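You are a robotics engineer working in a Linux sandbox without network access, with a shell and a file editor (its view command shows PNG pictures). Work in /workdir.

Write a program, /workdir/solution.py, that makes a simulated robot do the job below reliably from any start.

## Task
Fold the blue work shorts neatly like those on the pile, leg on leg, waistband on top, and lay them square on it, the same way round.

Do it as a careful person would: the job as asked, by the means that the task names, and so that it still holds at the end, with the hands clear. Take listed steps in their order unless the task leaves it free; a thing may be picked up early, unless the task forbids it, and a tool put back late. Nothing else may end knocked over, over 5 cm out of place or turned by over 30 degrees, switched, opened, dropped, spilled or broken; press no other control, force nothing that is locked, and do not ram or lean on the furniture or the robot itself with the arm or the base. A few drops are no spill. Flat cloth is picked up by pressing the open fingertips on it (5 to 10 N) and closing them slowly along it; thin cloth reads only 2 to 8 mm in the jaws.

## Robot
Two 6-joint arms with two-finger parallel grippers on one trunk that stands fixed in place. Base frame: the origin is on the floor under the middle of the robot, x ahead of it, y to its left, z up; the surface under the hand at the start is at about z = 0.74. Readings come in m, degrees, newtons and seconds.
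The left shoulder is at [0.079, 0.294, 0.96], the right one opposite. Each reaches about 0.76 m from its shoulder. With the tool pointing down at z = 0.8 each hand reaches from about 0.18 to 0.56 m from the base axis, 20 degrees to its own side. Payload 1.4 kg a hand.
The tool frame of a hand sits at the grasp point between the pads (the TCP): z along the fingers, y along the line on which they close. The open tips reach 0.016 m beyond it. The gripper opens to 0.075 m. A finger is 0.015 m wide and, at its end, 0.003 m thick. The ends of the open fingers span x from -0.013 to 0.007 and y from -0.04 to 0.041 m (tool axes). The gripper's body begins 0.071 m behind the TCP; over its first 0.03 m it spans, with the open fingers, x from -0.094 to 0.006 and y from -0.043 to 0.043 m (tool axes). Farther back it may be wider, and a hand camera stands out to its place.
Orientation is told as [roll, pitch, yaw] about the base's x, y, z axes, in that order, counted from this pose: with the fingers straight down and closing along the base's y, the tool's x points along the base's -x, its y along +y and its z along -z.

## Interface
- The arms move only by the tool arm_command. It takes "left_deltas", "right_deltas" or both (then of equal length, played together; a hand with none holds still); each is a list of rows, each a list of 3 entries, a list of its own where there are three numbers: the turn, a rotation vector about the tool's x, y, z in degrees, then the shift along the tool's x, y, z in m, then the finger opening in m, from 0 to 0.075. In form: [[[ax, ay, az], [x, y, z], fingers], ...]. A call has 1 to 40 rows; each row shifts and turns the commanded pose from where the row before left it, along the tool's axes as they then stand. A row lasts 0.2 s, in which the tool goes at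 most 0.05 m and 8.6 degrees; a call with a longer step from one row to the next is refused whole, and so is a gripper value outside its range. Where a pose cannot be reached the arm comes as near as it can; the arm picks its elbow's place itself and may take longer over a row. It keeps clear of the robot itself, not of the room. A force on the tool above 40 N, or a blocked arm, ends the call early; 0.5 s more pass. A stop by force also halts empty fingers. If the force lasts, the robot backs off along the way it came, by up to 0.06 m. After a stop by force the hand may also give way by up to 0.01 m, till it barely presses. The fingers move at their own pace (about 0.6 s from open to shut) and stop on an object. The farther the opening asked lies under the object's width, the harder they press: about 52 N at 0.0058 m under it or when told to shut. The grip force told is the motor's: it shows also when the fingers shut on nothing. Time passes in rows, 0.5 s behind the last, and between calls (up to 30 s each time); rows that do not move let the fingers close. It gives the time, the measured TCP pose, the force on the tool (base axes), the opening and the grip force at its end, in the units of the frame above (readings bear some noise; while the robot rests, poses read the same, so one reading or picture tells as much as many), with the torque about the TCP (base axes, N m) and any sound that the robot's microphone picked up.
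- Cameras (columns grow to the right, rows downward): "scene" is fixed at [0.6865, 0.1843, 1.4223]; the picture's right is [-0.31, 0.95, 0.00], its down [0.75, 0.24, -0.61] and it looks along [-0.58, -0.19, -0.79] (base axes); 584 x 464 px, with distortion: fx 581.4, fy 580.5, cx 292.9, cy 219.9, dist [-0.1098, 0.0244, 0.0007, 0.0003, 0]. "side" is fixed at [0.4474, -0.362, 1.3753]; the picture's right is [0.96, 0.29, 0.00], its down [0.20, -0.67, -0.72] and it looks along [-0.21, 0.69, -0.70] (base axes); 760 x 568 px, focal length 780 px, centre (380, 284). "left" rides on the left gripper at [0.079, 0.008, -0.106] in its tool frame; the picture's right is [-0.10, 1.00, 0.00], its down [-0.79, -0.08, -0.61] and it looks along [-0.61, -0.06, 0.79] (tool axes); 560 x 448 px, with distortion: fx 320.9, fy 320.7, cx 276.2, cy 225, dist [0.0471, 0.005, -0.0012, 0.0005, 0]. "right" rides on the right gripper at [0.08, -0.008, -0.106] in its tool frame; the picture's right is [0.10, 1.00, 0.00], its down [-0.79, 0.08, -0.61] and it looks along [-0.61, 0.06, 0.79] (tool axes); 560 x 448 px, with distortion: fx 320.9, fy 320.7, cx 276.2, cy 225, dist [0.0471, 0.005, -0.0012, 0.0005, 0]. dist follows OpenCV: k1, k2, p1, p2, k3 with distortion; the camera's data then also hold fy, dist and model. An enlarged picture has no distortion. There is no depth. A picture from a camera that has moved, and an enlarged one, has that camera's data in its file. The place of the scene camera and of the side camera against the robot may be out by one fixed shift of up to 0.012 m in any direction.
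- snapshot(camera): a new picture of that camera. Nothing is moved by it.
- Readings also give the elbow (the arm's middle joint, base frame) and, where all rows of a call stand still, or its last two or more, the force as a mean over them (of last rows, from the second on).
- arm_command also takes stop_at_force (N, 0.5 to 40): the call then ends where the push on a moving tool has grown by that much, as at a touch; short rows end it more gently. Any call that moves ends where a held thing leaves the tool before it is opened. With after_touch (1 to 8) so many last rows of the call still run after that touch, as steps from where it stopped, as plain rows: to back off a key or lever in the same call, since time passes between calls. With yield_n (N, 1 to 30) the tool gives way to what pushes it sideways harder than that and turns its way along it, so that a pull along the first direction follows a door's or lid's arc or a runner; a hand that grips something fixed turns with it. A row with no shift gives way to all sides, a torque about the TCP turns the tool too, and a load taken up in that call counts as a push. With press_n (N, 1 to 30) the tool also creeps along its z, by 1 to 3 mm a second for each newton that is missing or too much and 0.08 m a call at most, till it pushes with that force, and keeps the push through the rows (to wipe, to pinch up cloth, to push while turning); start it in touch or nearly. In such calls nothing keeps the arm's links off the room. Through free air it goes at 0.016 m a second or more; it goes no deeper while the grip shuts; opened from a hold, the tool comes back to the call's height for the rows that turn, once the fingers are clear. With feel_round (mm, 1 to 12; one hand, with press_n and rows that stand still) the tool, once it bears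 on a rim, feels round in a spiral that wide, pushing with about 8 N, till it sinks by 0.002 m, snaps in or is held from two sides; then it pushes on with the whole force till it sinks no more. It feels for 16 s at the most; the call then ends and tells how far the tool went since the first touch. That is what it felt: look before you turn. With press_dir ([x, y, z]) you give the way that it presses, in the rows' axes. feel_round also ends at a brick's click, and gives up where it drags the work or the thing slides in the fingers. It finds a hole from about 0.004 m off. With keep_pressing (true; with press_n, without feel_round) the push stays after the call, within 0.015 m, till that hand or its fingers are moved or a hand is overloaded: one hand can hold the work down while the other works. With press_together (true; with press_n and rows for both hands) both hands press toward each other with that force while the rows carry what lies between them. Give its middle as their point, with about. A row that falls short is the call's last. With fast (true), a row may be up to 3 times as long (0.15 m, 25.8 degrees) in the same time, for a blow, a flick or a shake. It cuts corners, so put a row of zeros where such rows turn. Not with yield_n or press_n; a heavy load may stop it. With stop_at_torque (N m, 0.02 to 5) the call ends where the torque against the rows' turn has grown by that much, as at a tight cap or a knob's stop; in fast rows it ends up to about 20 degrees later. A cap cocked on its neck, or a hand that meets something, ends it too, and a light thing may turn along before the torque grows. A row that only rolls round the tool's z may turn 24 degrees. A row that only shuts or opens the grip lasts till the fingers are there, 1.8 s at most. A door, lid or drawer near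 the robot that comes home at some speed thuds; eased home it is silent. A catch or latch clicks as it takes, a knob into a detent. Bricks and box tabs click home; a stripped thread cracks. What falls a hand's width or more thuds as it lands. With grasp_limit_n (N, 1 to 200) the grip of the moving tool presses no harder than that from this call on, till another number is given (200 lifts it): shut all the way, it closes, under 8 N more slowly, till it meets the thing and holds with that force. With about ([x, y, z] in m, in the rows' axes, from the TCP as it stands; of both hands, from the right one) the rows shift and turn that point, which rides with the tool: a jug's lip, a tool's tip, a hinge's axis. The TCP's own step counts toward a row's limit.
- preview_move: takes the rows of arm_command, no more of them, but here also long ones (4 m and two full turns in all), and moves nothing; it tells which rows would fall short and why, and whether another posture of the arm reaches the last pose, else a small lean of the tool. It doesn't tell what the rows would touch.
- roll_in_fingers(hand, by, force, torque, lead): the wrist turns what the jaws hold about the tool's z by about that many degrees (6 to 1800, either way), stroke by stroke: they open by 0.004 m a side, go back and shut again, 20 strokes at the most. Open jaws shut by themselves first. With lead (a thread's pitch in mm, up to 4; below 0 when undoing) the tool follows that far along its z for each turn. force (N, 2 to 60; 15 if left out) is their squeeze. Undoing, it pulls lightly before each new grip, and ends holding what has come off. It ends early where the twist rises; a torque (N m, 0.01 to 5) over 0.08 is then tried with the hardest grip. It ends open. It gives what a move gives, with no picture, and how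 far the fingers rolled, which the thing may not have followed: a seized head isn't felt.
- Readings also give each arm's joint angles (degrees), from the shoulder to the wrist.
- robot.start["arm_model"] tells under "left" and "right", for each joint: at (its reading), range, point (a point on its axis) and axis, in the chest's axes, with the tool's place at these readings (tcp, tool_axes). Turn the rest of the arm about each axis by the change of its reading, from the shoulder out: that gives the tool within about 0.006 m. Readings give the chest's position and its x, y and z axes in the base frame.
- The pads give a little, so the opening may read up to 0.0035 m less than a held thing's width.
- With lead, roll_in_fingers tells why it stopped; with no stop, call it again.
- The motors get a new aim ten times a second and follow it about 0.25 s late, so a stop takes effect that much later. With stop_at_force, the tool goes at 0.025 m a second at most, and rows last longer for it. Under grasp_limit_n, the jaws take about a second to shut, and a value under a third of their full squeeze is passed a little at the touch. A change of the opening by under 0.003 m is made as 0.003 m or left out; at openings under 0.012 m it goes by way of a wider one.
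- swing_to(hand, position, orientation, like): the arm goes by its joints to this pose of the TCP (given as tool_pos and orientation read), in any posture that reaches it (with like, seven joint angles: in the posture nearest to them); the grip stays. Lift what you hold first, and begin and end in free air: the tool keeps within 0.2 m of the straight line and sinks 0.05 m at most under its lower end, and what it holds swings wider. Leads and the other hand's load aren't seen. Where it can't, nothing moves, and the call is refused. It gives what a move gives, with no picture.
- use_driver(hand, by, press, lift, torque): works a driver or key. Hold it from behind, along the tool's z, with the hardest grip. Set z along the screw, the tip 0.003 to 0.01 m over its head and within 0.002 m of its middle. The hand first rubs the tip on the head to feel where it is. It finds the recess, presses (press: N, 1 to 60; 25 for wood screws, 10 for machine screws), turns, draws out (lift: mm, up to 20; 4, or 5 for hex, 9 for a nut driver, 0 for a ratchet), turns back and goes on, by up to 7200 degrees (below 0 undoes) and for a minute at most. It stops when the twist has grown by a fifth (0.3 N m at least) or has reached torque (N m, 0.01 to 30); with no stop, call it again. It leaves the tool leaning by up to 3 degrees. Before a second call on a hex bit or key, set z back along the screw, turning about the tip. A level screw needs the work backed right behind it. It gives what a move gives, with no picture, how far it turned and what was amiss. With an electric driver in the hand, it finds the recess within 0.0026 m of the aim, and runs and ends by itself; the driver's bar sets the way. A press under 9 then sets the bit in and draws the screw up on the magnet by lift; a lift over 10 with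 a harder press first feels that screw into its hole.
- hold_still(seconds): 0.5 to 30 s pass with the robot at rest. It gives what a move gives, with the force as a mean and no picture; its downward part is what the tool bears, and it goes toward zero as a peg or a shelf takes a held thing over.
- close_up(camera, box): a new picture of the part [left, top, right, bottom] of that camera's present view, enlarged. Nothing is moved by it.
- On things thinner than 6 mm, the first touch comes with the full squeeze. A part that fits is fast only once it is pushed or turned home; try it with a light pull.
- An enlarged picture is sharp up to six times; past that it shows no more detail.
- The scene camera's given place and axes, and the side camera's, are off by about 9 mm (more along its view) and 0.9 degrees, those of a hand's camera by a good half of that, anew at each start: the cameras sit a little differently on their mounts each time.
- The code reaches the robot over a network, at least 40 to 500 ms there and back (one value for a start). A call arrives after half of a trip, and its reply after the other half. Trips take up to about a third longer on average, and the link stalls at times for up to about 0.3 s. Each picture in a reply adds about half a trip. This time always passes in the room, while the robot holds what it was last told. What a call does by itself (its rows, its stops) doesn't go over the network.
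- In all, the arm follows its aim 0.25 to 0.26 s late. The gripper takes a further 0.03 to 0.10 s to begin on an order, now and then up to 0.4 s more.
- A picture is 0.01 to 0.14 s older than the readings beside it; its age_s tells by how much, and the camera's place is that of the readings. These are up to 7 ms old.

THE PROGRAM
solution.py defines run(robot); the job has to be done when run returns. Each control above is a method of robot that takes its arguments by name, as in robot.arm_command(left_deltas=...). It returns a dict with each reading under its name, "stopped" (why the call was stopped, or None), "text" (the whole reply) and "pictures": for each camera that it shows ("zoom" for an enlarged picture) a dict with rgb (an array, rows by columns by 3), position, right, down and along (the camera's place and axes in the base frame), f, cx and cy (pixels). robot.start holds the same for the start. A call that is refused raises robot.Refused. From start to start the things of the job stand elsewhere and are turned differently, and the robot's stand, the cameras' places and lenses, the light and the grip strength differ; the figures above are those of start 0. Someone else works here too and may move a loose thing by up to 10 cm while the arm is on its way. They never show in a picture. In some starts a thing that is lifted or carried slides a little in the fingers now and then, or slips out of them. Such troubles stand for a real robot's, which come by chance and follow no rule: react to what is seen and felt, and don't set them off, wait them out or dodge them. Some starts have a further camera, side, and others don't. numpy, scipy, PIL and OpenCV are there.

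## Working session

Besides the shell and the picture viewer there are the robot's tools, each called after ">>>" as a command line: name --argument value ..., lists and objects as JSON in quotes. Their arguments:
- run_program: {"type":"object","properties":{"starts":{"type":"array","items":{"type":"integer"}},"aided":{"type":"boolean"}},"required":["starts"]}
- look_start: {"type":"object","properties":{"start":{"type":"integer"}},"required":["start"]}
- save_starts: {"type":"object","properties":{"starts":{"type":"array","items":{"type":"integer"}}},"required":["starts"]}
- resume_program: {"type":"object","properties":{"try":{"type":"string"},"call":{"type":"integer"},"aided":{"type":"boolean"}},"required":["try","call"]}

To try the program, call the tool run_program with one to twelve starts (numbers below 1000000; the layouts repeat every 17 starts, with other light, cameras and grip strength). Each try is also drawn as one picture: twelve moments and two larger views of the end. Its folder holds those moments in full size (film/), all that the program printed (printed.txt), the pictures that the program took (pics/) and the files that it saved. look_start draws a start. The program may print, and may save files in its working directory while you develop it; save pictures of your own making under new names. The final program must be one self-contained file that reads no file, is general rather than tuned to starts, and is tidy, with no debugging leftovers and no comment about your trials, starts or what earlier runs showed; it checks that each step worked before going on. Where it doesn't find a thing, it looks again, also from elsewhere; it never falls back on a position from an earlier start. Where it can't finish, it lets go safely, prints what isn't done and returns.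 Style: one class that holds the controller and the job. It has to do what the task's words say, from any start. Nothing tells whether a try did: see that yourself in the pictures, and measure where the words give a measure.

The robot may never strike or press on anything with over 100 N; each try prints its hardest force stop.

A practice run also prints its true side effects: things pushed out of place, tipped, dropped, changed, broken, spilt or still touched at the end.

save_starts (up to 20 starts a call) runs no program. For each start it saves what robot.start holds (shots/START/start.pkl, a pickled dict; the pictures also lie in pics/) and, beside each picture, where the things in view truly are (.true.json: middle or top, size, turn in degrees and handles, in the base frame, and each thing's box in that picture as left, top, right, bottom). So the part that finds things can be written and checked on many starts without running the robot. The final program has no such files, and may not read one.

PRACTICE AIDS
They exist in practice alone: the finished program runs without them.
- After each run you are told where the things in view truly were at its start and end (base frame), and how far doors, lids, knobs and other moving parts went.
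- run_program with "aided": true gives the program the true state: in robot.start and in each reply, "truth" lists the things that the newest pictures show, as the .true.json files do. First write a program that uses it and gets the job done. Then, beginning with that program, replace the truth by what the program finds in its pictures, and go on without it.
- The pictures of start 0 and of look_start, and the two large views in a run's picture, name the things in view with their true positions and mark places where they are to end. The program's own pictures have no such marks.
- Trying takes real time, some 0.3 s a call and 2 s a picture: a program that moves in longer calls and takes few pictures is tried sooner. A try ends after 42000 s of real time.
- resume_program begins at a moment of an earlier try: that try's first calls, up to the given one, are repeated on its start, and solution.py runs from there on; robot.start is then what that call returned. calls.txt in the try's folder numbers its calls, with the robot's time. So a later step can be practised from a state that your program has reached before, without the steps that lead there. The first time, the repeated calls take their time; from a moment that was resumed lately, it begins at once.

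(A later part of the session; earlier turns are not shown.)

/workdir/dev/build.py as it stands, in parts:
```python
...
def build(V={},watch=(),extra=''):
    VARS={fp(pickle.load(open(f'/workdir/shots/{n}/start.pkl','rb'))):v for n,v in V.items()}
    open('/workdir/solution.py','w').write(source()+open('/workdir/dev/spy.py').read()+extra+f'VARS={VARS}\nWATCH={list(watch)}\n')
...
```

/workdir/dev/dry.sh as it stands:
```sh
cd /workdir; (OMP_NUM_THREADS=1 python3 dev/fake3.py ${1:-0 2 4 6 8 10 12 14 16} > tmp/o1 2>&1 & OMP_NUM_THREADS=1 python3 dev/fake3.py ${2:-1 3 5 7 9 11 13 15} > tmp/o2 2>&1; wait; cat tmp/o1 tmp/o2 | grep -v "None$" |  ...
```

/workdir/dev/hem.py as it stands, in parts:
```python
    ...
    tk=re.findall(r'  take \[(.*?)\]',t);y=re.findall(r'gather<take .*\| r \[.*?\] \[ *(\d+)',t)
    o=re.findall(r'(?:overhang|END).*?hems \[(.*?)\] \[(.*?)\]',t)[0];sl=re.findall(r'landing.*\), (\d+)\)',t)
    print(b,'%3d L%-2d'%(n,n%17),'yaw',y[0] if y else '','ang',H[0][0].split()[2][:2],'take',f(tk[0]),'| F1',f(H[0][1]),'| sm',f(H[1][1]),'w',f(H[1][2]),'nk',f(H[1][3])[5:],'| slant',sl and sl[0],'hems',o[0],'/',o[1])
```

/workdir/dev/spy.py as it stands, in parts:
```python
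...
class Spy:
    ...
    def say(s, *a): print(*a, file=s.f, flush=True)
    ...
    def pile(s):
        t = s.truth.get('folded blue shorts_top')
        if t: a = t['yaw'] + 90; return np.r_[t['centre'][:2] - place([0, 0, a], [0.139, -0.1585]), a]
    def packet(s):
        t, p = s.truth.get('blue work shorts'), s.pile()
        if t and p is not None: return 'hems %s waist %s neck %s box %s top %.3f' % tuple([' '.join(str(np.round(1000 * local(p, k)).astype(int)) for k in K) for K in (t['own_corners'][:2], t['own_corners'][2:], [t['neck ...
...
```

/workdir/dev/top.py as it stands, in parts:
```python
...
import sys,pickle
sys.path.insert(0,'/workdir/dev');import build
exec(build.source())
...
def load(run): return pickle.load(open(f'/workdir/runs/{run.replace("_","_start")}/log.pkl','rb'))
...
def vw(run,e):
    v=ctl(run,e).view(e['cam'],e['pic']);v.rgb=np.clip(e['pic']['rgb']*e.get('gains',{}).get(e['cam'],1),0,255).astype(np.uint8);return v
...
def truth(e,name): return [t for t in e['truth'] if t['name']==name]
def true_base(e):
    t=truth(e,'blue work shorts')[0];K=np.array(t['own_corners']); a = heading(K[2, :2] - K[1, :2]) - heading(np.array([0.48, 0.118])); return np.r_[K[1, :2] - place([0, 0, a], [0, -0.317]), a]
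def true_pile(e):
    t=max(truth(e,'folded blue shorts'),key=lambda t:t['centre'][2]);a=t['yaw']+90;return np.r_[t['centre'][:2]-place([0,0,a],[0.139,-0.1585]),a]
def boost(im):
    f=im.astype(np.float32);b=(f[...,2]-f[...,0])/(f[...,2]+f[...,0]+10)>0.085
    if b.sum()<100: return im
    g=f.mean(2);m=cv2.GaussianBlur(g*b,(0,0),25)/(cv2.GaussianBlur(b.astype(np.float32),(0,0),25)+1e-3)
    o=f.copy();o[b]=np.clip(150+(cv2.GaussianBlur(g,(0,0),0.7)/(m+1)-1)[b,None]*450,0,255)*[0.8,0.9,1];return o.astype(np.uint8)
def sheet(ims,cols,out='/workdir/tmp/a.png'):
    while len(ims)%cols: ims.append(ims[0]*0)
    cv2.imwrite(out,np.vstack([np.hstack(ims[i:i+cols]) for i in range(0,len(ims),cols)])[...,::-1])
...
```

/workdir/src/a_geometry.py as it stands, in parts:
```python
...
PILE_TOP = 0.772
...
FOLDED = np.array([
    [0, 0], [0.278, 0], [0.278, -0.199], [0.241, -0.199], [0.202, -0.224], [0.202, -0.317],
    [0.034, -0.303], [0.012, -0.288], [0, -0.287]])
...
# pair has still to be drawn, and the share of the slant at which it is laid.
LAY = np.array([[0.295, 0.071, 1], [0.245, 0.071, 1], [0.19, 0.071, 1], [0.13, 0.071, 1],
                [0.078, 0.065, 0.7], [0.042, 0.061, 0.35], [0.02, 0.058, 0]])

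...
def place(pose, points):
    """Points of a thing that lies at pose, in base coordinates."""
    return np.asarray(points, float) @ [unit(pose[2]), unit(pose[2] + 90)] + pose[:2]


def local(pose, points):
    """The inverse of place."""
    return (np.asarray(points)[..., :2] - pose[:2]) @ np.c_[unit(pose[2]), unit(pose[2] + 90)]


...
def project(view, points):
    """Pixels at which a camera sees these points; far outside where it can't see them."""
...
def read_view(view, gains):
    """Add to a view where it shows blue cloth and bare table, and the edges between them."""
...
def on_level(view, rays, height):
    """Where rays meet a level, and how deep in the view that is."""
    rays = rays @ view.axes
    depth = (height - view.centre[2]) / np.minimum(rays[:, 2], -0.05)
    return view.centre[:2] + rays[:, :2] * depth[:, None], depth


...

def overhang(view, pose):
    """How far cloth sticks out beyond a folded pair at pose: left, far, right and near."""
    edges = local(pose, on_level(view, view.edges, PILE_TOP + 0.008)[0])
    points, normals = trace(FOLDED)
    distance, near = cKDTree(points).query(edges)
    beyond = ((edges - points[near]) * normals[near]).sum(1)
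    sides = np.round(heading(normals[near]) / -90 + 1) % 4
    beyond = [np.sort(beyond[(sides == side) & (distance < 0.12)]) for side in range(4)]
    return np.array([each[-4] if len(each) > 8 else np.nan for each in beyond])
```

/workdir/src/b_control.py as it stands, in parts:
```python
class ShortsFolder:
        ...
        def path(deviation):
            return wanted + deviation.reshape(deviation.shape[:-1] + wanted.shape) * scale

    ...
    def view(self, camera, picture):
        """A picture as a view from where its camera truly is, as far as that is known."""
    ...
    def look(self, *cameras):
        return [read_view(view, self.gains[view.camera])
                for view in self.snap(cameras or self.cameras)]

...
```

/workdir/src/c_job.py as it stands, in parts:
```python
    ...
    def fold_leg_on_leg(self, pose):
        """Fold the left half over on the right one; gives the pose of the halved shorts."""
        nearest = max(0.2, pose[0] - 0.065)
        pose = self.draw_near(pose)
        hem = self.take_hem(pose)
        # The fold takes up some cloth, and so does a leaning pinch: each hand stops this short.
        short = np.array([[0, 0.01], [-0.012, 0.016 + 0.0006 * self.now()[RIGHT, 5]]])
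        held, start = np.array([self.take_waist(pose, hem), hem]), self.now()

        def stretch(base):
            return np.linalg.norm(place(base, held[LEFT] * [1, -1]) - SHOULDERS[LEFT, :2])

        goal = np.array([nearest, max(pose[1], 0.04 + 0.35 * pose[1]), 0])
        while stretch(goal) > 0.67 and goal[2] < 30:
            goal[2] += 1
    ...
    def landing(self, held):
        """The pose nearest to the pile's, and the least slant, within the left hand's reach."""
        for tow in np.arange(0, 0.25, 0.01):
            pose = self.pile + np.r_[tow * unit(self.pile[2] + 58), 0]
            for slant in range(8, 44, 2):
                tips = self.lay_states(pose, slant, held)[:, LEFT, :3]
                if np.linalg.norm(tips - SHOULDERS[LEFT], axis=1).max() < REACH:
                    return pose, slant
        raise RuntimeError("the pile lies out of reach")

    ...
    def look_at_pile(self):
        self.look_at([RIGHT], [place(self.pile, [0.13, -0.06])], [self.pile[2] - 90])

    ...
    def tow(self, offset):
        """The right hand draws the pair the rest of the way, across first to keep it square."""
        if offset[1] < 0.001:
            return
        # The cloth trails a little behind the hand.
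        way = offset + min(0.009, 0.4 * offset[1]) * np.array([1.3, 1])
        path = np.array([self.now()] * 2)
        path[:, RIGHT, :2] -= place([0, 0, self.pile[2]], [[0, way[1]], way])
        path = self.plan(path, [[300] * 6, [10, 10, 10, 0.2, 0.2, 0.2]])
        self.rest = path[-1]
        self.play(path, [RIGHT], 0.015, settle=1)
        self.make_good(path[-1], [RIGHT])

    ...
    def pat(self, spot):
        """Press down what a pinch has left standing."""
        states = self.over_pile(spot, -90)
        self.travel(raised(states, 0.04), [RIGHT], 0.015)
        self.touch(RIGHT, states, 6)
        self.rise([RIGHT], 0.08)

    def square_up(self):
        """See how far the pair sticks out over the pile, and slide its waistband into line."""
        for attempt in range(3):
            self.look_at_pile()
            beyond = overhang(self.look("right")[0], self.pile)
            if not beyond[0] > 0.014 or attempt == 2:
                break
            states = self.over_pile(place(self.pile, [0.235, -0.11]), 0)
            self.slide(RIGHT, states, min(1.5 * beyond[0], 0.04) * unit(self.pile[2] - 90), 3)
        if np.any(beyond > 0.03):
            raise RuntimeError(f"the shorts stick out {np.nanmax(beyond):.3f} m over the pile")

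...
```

View /workdir/tmp/a.png

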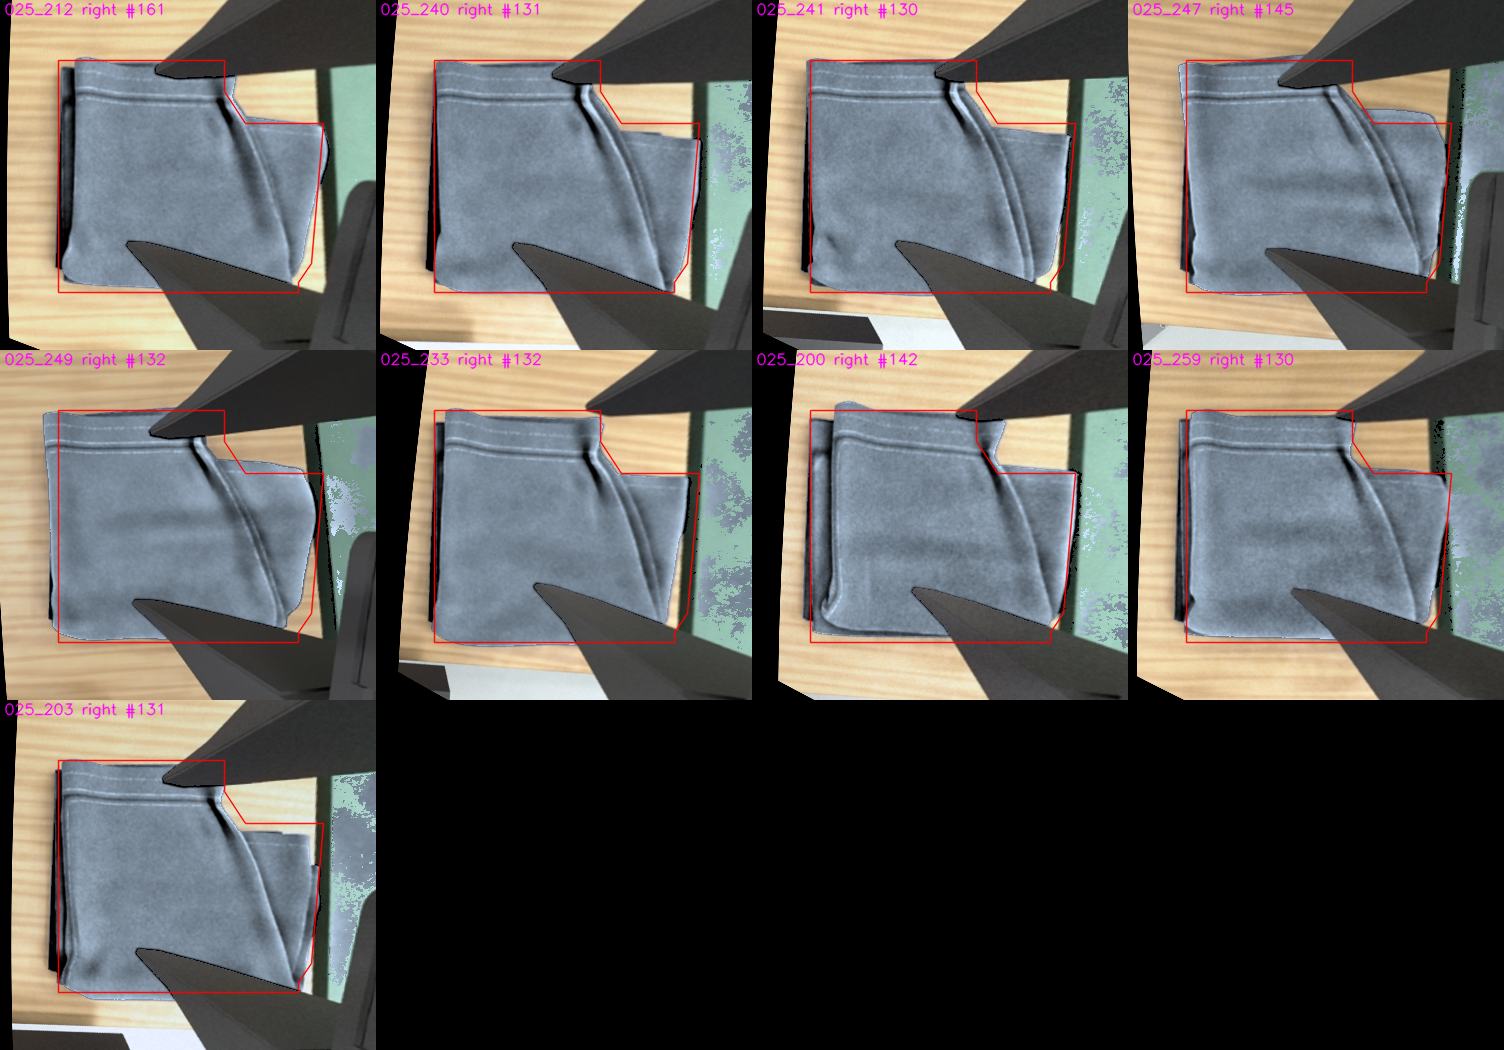

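```bash
cd /workdir; cat > dev/bump.py <<'E'
import sys
sys.path.insert(0,'/workdir/dev')
from top import *
ims=[]
for run in sys.argv[1:]:
    L=load(run);e=[e for e in L if 'square_up' in e['tag']][-1];t=truth(e,'blue work shorts')[0];p=true_pile(e)
    print(run,'top',round(1000*t['top_z']-772),[(np.round(1000*local(p,k)).astype(int).tolist(),round(1000*k[2]-772)) for k in t['corners']+t['own_corners'][3:]+[t['neck']]])
    v=vw(run,e);c=project(v,np.array([[*place(p,[0.06,-0.1]),0.79]]))[0];z=1.7
    M=np.array([[z,0,260-z*c[0]],[0,z,210-z*c[1]]]);im=np.ascontiguousarray(boost(cv2.warpAffine(v.rgb,M,(520,420),flags=cv2.INTER_CUBIC)))
    cv2.putText(im,f"{run} {t['top_z']}",(4,14),0,0.5,(255,0,255),1,cv2.LINE_AA);ims.append(im)
sheet(ims,3)
E
OMP_NUM_THREADS=1 python3 dev/bump.py 025_200 025_203 024_206 024_219 023_213 023_216 025_240 025_259 025_233
```

```text
025_200 top 45 [([-6, -277], 9), ([199, -328], -7), ([284, -31], 14), ([42, -12], 26), ([256, -222], 29), ([283, -36], 23)]
025_203 top 42 [([18, -13], 32), ([13, -303], 7), ([190, -316], 2), ([278, -10], 13), ([266, -202], 28), ([277, -14], 23)]
024_206 top 42 [([22, -11], 33), ([23, -306], 11), ([197, -311], 3), ([278, -17], 10), ([271, -198], 20), ([278, -17], 10)]
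024_219 top 39 [([1, -298], 1), ([175, -328], 5), ([263, -9], 15), ([23, -4], 23), ([264, -199], 27), ([263, -9], 15)]
023_213 top 41 [([18, -8], 27), ([1, -295], 7), ([203, -306], 5), ([267, -2], 8), ([264, -189], 30), ([265, -2], 18)]
023_216 top 41 [([25, 18], 18), ([-1, -265], 1), ([152, -318], -1), ([282, 3], 18), ([262, -179], 25), ([282, 3], 18)]
025_240 top 32 [([22, -5], 9), ([-2, -286], 11), ([187, -332], -1), ([278, -5], 15), ([268, -186], 29), ([278, -5], 15)]
025_259 top 29 [([-3, -280], 1), ([195, -323], -7), ([275, -13], 9), ([25, -3], 8), ([264, -200], 25), ([273, -14], 19)]
025_233 top 31 [([25, 6], 21), ([5, -270], 8), ([203, -313], -2), ([280, -13], 15), ([260, -194], 28), ([280, -13], 15)]
```

View /workdir/tmp/a.png

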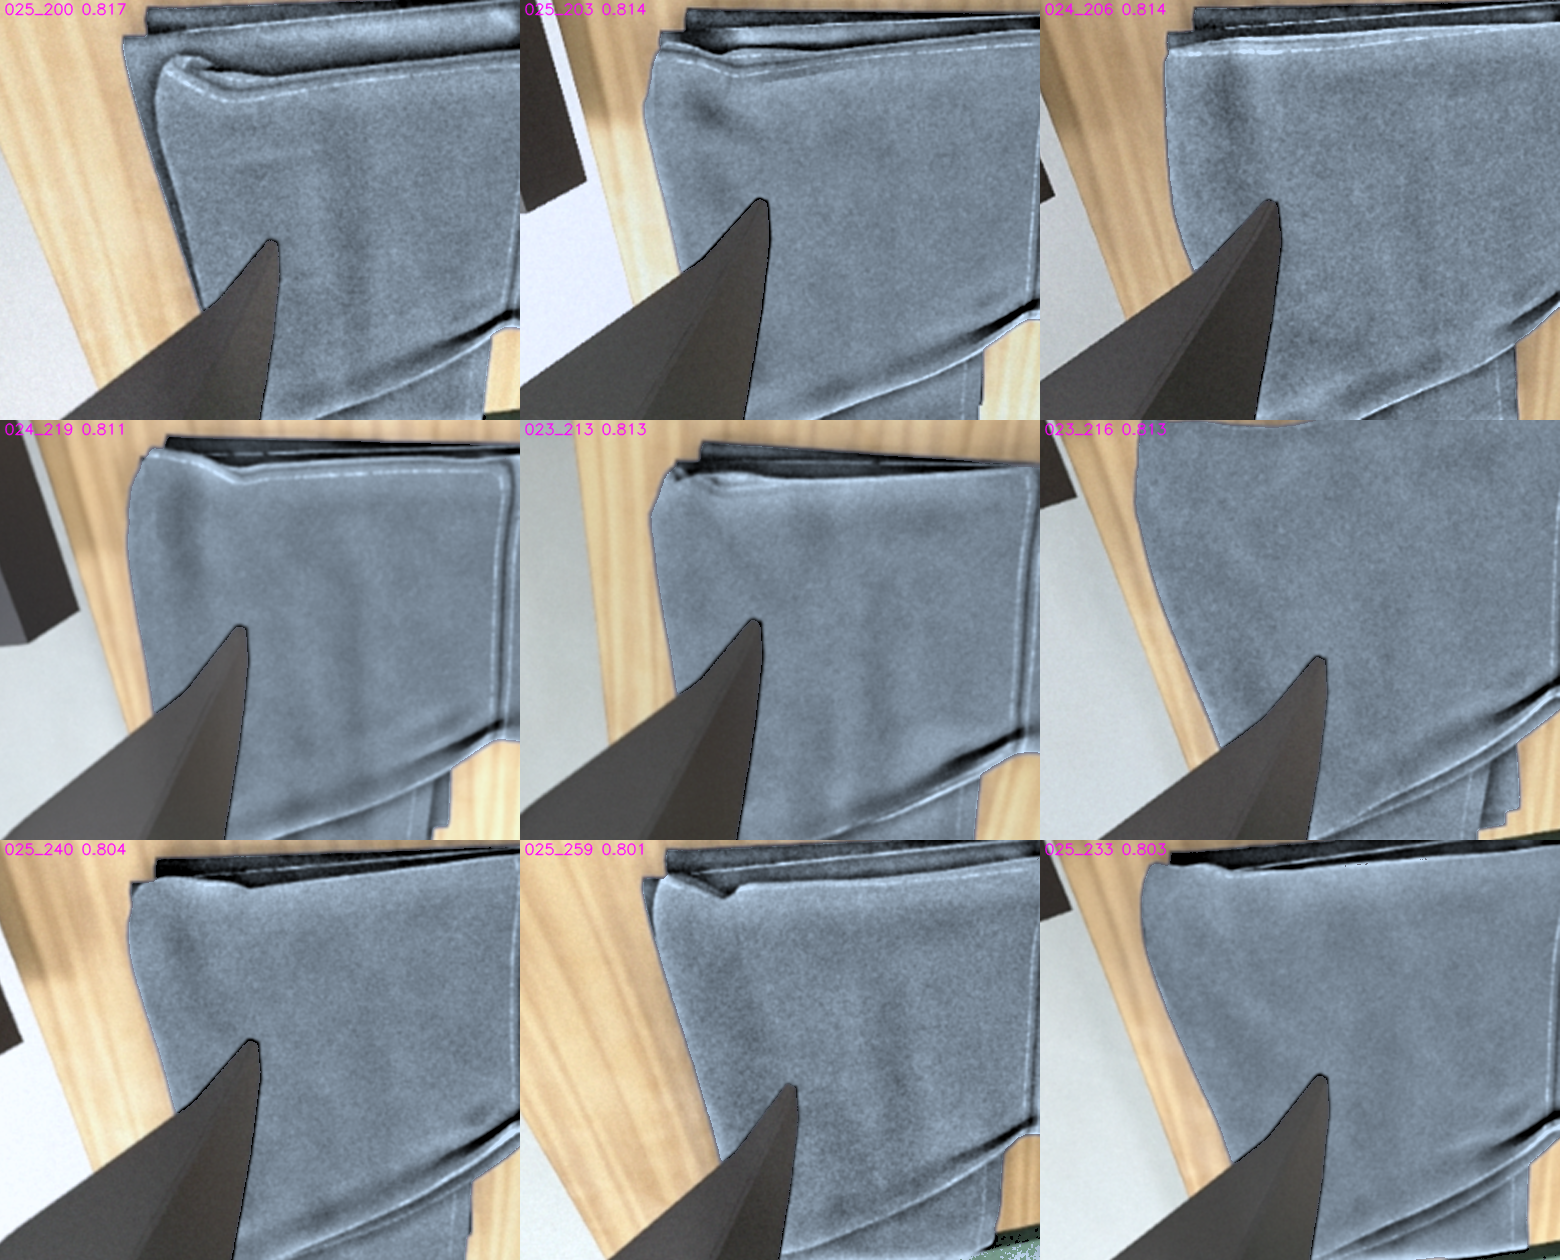

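```bash
cd /workdir; grep -n "pat(" dev/src_0*/c_job.py dev/v[123].py | cut -c1-220; for b in 015 016 017 019; do echo $b $(grep -c "touch<pat" runs/${b}_start*/log.txt | head -12 | sed 's/.*://' | tr '\n' ' '); done; cat dev/v2.py | tail -22 | cut -c1-220; grep -h "after\|overhang\|touch<pat" runs/017_start*/log.txt | head -24 | cut -c1-200
```

```text
dev/src_019/c_job.py:307:        self.pat(pinch[RIGHT, :2])
dev/src_019/c_job.py:325:    def pat(self, spot):
dev/src_023/c_job.py:320:        self.pat(pinch)
dev/src_023/c_job.py:340:    def pat(self, spot):
dev/src_024/c_job.py:319:        self.pat(pinch)
dev/src_024/c_job.py:339:    def pat(self, spot):
dev/v3.py:10:    if X=='pat': c.pat(place(P,[0.245,-0.175]));c.pat(place(P,[0.215,-0.19]))
015 0 0 0 0 0 0 0 0 0 0 0 0
016 0 0 0 0 0 0 0 0 0 0 0 0
017 0 0 0 0 0 0 0 0 0 0 0 0
019 4 3 4 0 11 4 4 10 3 3 3 3
import sys;sys.path.insert(0,'dev');from build import *
V={6:dict(SLANT=25,SLACK=(0.02,0.08)),9:dict(SLANT=18,SLACK=(0.02,0.13)),13:dict(SLANT=28,SLACK=(0.05,0.08),TOW=-118),
0:dict(SLANT=35,SLACK=(0.02,0.13),WAIST_SPOT=0.415),5:dict(SLANT=12,SLACK=(0.05,0.05)),8:dict(SLANT=35,SLACK=(0.02,0.08),WAIST_SPOT=0.415),
11:dict(SLANT=35,SLACK=(0.05,0.13),STROKE_GAP=0.006),3:dict(SLANT=25,SLACK=(0.02,0.05),STROKE_GAP=0.002),15:dict(SLANT=28,SLACK=(0.08,0.17),WAIST_SPOT=0.445,WAIST_YAW=-10),
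14:dict(SLANT=28,SLACK=(0.02,0.08),LAY_LEAN=35),4:dict(SLANT=33,SLACK=(0.05,0.13)),1:dict(SLANT=20,SLACK=(0.0,0.08),TOW=-130,WAIST_SPOT=0.415)}
build(V,[('let_go',('scene','side','left','right')),('rise',('right','scene')),('keep_hold',('scene','side'))])
    overhang [2. 8. 9. 1.] hems [ 152 -320] [ 190 -321] waist [ 289 -191] [ 267 -199] neck [284 -17] box [ 13 -22] [   9 -299] [ 190 -321] [284 -10] top 0.803
    overhang [11.  1. -6. 17.] hems [ 183 -284] [ 198 -301] waist [ 271 -172] [ 251 -170] neck [258   5] box [4 8] [  -5 -268] [ 198 -301] [260  11] top 0.807
    overhang [ 2. -4. 17. 22.] hems [ 101 -325] [ 157 -321] waist [ 231 -208] [ 263 -190] neck [261 -15] box [  -8 -298] [ 157 -321] [263 -11] [ -4 -12] top 0.824
    overhang [ 6.  8. -4. 13.] hems [ 151 -302] [ 176 -307] waist [ 287 -186] [ 264 -194] neck [282  -9] box [13  1] [  -4 -285] [ 176 -307] [283  -4] top 0.806
    overhang [23. -3. -6. 31.] hems [ 140 -278] [ 189 -286] waist [ 262 -164] [ 253 -151] neck [234  29] box [-28   2] [   3 -283] [ 189 -286] [234  29] top 0.802
    overhang [ 15.  -5. -11.  33.] hems [ 140 -278] [ 189 -286] waist [ 261 -164] [ 254 -162] neck [236  24] box [-28   2] [  -9 -274] [ 189 -286] [236  24] top 0.800
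    overhang [ 13.  -5. -11.  33.] hems [ 140 -278] [ 189 -286] waist [ 261 -164] [ 253 -165] neck [237  22] box [-28   2] [ -10 -274] [ 189 -286] [237  22] top 0.800
    overhang [ 4. -1. 11. 17.] hems [ 127 -321] [ 179 -311] waist [ 268 -173] [ 269 -200] neck [259  -7] box [ 19 -11] [   0 -315] [ 179 -311] [257  -1] top 0.818
    overhang [ 9.  7.  8. 17.] hems [ 142 -323] [ 164 -326] waist [ 288 -178] [ 271 -185] neck [275   2] box [ 6 -8] [  -9 -292] [ 164 -326] [274   5] top 0.810
    overhang [27.  7. -3. 24.] hems [ 189 -269] [ 205 -287] waist [ 283 -161] [ 269 -160] neck [255  25] box [-9  1] [  12 -270] [ 205 -287] [255  25] top 0.801
    overhang [20.  7. -4. 23.] hems [ 189 -269] [ 205 -287] waist [ 283 -162] [ 269 -173] neck [257  16] box [-7  1] [   5 -268] [ 205 -287] [256  20] top 0.808
    overhang [16.  7. -4. 22.] hems [ 188 -269] [ 205 -287] waist [ 283 -162] [ 266 -182] neck [258   8] box [-6  0] [   3 -268] [ 205 -287] [257  15] top 0.810
    overhang [ 2. -1.  2. 16.] hems [ 149 -315] [ 171 -327] waist [ 270 -209] [ 259 -198] neck [276 -21] box [ 11 -14] [   1 -293] [ 171 -327] [276 -21] top 0.807
    overhang [12.  3.  1. 26.] hems [ 148 -308] [ 205 -291] waist [ 268 -168] [ 282 -195] neck [271  -1] box [  5 -12] [  -4 -302] [ 205 -291] [270   7] top 0.805
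    overhang [ 9.  3.  4. 26.] hems [ 148 -308] [ 205 -291] waist [ 268 -168] [ 282 -198] neck [271  -3] box [  5 -12] [  -4 -302] [ 205 -291] [270   5] top 0.804
    overhang [ 1.  4. 11.  6.] hems [ 134 -306] [ 167 -330] waist [ 288 -190] [ 271 -189] neck [276  -3] box [   3 -289] [ 167 -330] [277  -4] [10 -9] top 0.802
    overhang [4. 1. 9. 1.] hems [ 131 -311] [ 171 -327] waist [ 261 -192] [ 279 -203] neck [274 -11] box [ 19 -20] [ -11 -307] [ 171 -327] [275  -8] top 0.799
```

```bash
cd /workdir; cp -r src dev/src_025; python3 - <<'E'
import sys;sys.path.insert(0,'dev');from ed import *
s=open(G).read();i=s.index('def overhang');open(G,'w').write(s[:i]+'''def overhang(view, pose):
    """How far cloth sticks out beyond a folded pair at pose: far, left, near and right."""
    edges = local(pose, on_level(view, view.edges, PILE_TOP + 0.008)[0])
    beyond = np.c_[edges - FOLDED.max(0), FOLDED.min(0) - edges]
    beyond = np.sort(beyond[beyond.max(1) < 0.12], axis=0)
    return beyond[-4] if len(beyond) > 30 else np.full(4, np.nan)


''')
sub(J,"if not beyond[0] > 0.014","if not beyond[1] > 0.014")
sub(J,"1.5 * beyond[0]","1.5 * beyond[1]")
sub(G,"""LAY = np.array([[0.295, 0.071, 1], [0.245, 0.071, 1], [0.19, 0.071, 1], [0.13, 0.071, 1],
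                [0.078, 0.065, 0.7], [0.042, 0.061, 0.35], [0.02, 0.058, 0]])""",
"""LAY = np.array([[0.295, 0.068, 1], [0.245, 0.068, 1], [0.19, 0.068, 1], [0.13, 0.068, 1],
                [0.078, 0.062, 0.7], [0.042, 0.058, 0.35], [0.02, 0.055, 0]])""")
sub(J,"[[0, 0.01], [-0.012, 0.016 + 0.0006","[[0, 0.013], [-0.012, 0.019 + 0.0006")
sub(J,"self.pile[2] + 58","self.pile[2] + 61")
sub(J,"way = offset + min(0.009, 0.4 * offset[1]) * np.array([1.3, 1])","way = offset + min(0.007, 0.4 * offset[1])")
E
cat > dev/oh.py <<'E'
import sys,glob
sys.path.insert(0,'/workdir/dev')
from top import *
for b in sys.argv[1:]:
  for d in sorted(glob.glob(f'/workdir/runs/{b}_start*'),key=lambda s:int(s.split('start')[1])%17):
    n=int(d.split('start')[1]);L=load(f'{b}_{n}');E=[e for e in L if 'square_up' in e['tag']]
    if not E: continue
    e=E[-1];t=truth(e,'blue work shorts')[0];p=true_pile(e);K=1000*local(p,np.array(t['corners']+t['own_corners']+[t['neck']]))
    v=read_view(vw(f'{b}_{n}',e),e['gains']['right'])
    print(b,n,np.round(1000*overhang(v,e['pile'])).astype(int),'true',np.round([K[:,0].max()-278,K[:,1].max(),-K[:,0].min(),-K[:,1].min()-317]).astype(int))
E
OMP_NUM_THREADS=1 python3 dev/oh.py 024 025
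```

```text
024 206 [ 2  4 17 -3] true [  0 -11 -22   9]
024 207 [ -8   5   9 -13] true [-11   2  -2   1]
024 242 [  6   5  -1 -15] true [  0 -10   6  14]
024 225 [  5   6  -1 -14] true [  8 -10   6   4]
024 208 [ 8  5 -5 -8] true [ -2  -8  -8 -16]
024 230 [ 0  6  7 -8] true [  1   2 -14   6]
024 232 [ 1 16 12  1] true [12 12  3  2]
024 234 [  6   7  -3 -24] true [  3 -15  -5  16]
024 217 [ 14   6  -5 -19] true [  4 -10  -8  13]
024 251 [  3   6  -3 -25] true [  0 -10  -3  20]
024 219 [-7  3 10 -2] true [-14  -4  -1  11]
024 220 [-7  3 12 -6] true [-11  -3  13  13]
025 240 [ 4  4  5 -6] true [ 9 -5  2 15]
025 241 [  7   5   4 -14] true [12  0 -6  9]
025 259 [ 4  4 -3 -9] true [-1 -3  3  6]
025 212 [ 3  2  0 -3] true [ 5 -4  2  9]
025 247 [ 10  10   7 -11] true [ 22   5 -13   3]
025 249 [ 5 13  3 -2] true [ 13  10 -13   3]
025 233 [  7   5   5 -20] true [ 2  6 -5 -4]
025 200 [ 12   6  -3 -16] true [  6 -12   6  11]
025 203 [  3   5  13 -13] true [  5 -10 -13  11]
```

```bash
cd /workdir; python3 - <<'E'
import sys;sys.path.insert(0,'dev');from ed import *
sub(J,"np.any(beyond > 0.03)","np.any(beyond > 0.025)")
E
cat > dev/v6.py <<'E'
import sys;sys.path.insert(0,'dev');from build import *
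V={k:{} for k in (222,238,234,200,250,252,244,214,253,203,206,221)}
print({k:k%17 for k in V})
extra='''
def after(c, spy):
    for spot in ([0.025,-0.035],[0.02,-0.08]):
        c.pat(place(c.pile,spot));c.look_at_pile();c.look('right');spy.say('    after',spy.packet())
'''
build(V,[],extra)
E
python3 dev/v6.py; bash dev/dry.sh "222 234 244" "252 214 221"; grep -h tight tmp/f222/log.txt tmp/f252/log.txt | head
```

```text
{222: 1, 238: 0, 234: 13, 200: 13, 250: 12, 252: 14, 244: 6, 214: 10, 253: 15, 203: 16, 206: 2, 221: 0}
222 cpu 17 tight aim<take<take_hem [0, 18] -0.004 landing (array([ 0.232, -0.387, -1.574]), 26) [ 0.191 -0.456 -1.574]
234 cpu 17 landing (array([ 0.298, -0.364, 3.452]), 26) [ 0.251 -0.464 3.452]
244 cpu 17 landing (array([ 0.3 , -0.259, -4.91 ]), 18) [ 0.3 -0.259 -4.91 ]
252 cpu 15 landing (array([ 0.249, -0.384, 0.827]), 26) [ 0.244 -0.392 0.827]
214 cpu 15 landing (array([ 0.287, -0.247, -4.894]), 14) [ 0.287 -0.247 -4.894]
221 cpu 16 landing (array([ 0.282, -0.253, -0.542]), 10) [ 0.282 -0.253 -0.542] 
```

```bash
cd /workdir; grep -H tight runs/02[345]_start*/log.txt | sed 's/runs.//;s/.log.txt: *//' | head -20; grep -E "take<take_hem|tight" tmp/f222/log.txt | cut -c1-160 | head; grep -h "take<take_hem t\|gather<take t" runs/025_start259/log.txt runs/023_start205/log.txt | cut -c1-160
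```

```text
#49 take<take_hem t=54 w=6 | r [0.293 0.289 0.792] [69. -0. 35.] F[-0. -0. -0.] w0.0600 
    fit@53 take<take_hem [ 0.256 -0.01  -0.8  ] from [ 0.254 -0.01  -1.008] seen 1.00 bare 0.04 | 
#26 take<take_hem t=38 w=100 | r [0.232 0.199 0.799] [72.  0. 11.] F[ -2. -10.   0.] w0.0599 
#27 take<take_hem t=39 w=103 | r [0.234 0.2   0.792] [72. -0. 10.] F[-2. -6.  0.] w0.0599 
#26 take<take_hem t=40 w=102 | r [0.238 0.192 0.793] [72.  0. 10.] F[2. 5. 0.] w0.0600 
#33 gather<take t=48 w=272 | r [0.258 0.193 0.752] [71.  1. 11.] F[-0.  6. 10.] w0.0045 
#44 gather<take t=64 w=630 | l [0.619 0.07  0.742] [-18.   0.  26.] F[-8.  4.  9.] w0.0031 
```

```bash
cd /workdir; OMP_NUM_THREADS=1 python3 dev/fake3.py 222 >/dev/null; grep -E -B1 -A3 "tight" tmp/f222/log.txt | cut -c1-190 | head -20; grep joints tmp/f222/log.txt; grep -h joints runs/02[45]*/log.txt | cut -c1-90 | head -24
```

```text
    fit@30 take<take_hem [ 0.193 -0.112 -0.149] from [ 0.193 -0.112 -0.135] seen 1.00 bare 0.00 | 
    tight aim<take<take_hem [0, 18] -0.004
#31 touch<take t=29 w=5 | r [0.234 0.192 0.752] [88.  0. 36.] F[-1. -0. -0.] w0.0600 
#32 touch<take t=30 w=5 | r [0.234 0.192 0.744] [88.  0. 36.] F[-1. -0. -0.] w0.0600 
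#33 touch<take t=31 w=5 | r [0.234 0.192 0.744] [88.  0. 36.] F[-1. -0. -0.] w0.0600 
    joints [[0.3, 0.3, -0.1, -0.1, -1.1, -2.1], [-0.5, -0.5, 0.1, 6.1, 3.4, -3.0]] mount [[0.0, 0.0, 0.0], [0.0, 0.0, 0.0]]
    joints [[-0.0, -0.1, -0.3, -1.3, -1.8, -0.8], [-0.3, -0.4, -0.1, -1.5, 0.3, 3.1]] moun
    joints [[0.4, -0.0, -0.1, 2.4, -0.7, 0.9], [-0.5, -0.7, -0.2, -2.6, -0.6, -2.9]] mount
    joints [[1.0, 0.4, -0.2, -1.3, 1.7, -1.8], [-0.7, -0.5, 0.0, -0.5, -1.4, -0.1]] mount 
    joints [[0.8, 0.1, -0.2, 1.3, 0.6, -2.3], [-0.4, -0.6, 0.1, 2.2, -1.8, -1.1]] mount [[
    joints [[-0.2, -0.0, -0.2, -0.7, -1.7, -1.2], [-0.4, -0.4, 0.1, 2.0, 0.4, -1.7]] mount
    joints [[0.7, 0.3, -0.0, 0.4, -0.2, 2.0], [-0.5, -0.5, 0.0, 1.5, -0.6, -4.1]] mount [[
    joints [[0.6, 0.4, -0.3, -1.2, 1.7, -1.8], [-0.8, -0.5, -0.1, -0.4, -1.4, 0.1]] mount 
    joints [[-0.2, -0.4, -0.1, 3.0, -1.8, 1.1], [-0.6, 0.2, -0.1, 2.0, -0.2, 0.8]] mount [
    joints [[0.8, 0.1, -0.2, 1.7, -0.1, 3.2], [-0.8, -0.5, 0.0, 2.8, -2.4, 2.7]] mount [[1
    joints [[0.8, 0.1, -0.2, 1.3, 0.7, -2.6], [-0.6, -0.6, 0.1, 2.1, -1.8, -1.2]] mount [[
    joints [[0.8, 0.4, -0.3, -1.1, 1.7, -2.0], [-0.9, -0.2, -0.1, -0.5, -1.5, -0.0]] mount
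    joints [[0.9, 0.2, -0.1, 1.0, 0.7, -2.4], [-0.5, -0.7, 0.2, 2.1, -1.7, -1.0]] mount [[
    joints [[0.7, 0.1, -0.1, 1.2, 0.7, -1.9], [-0.6, -0.6, 0.1, 2.1, -1.7, -1.6]] mount [[
    joints [[0.4, 0.2, -0.2, 0.6, -0.3, 2.1], [-0.3, -0.6, -0.1, 1.6, -0.5, -3.8]] mount [
    joints [[0.7, -0.1, -0.1, 0.2, 1.5, 0.7], [-0.3, -0.0, -0.0, 2.2, 0.2, -4.4]] mount [[
    joints [[0.6, -0.2, -0.0, 2.4, 1.1, 0.6], [-0.1, 0.1, -0.2, -1.1, 1.1, 2.5]] mount [[2
    joints [[0.8, 0.0, -0.1, 0.2, 1.8, -1.9], [-0.5, 0.1, -0.1, -0.9, 1.2, -1.3]] mount [[
    joints [[0.2, 0.1, -0.3, 0.7, -0.6, 0.7], [-0.1, -0.3, -0.2, -3.5, 0.7, 1.1]] mount [[
    joints [[0.5, 0.2, 0.0, 3.6, 1.6, 1.7], [-0.2, -0.2, -0.2, -5.1, 0.3, -1.0]] mount [[9
    joints [[-0.2, -0.0, -0.4, -1.3, -1.8, -0.4], [-0.5, -0.5, -0.1, -1.4, 0.4, 2.3]] moun
    joints [[0.5, 0.1, -0.1, 2.3, -0.7, 0.6], [-0.3, -0.8, -0.2, -2.4, -0.6, -3.3]] mount 
    joints [[-0.1, -0.3, -0.0, 2.7, -1.8, 0.7], [-0.5, 0.1, -0.1, 2.0, -0.2, 0.6]] mount [
    joints [[0.9, 0.2, -0.1, 1.5, -0.1, 2.7], [-0.7, -0.3, -0.0, 2.7, -2.5, 3.2]] mount [[
    joints [[0.9, 0.4, -0.2, -1.4, 1.8, -1.7], [-0.8, -0.4, -0.0, -0.5, -1.5, -0.0]] mount
```

```bash
cd /workdir; time bash dev/dry.sh "$(seq 200 229)" "$(seq 230 259)" | grep -E "tight|Not|EXC" | sed 's/landing.*//' | cut -c1-220
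```

```text
222 cpu 16 tight aim<take<take_hem [0, 18] -0.004 
real	7m34.539s
user	14m46.038s
sys	0m8.078s
```

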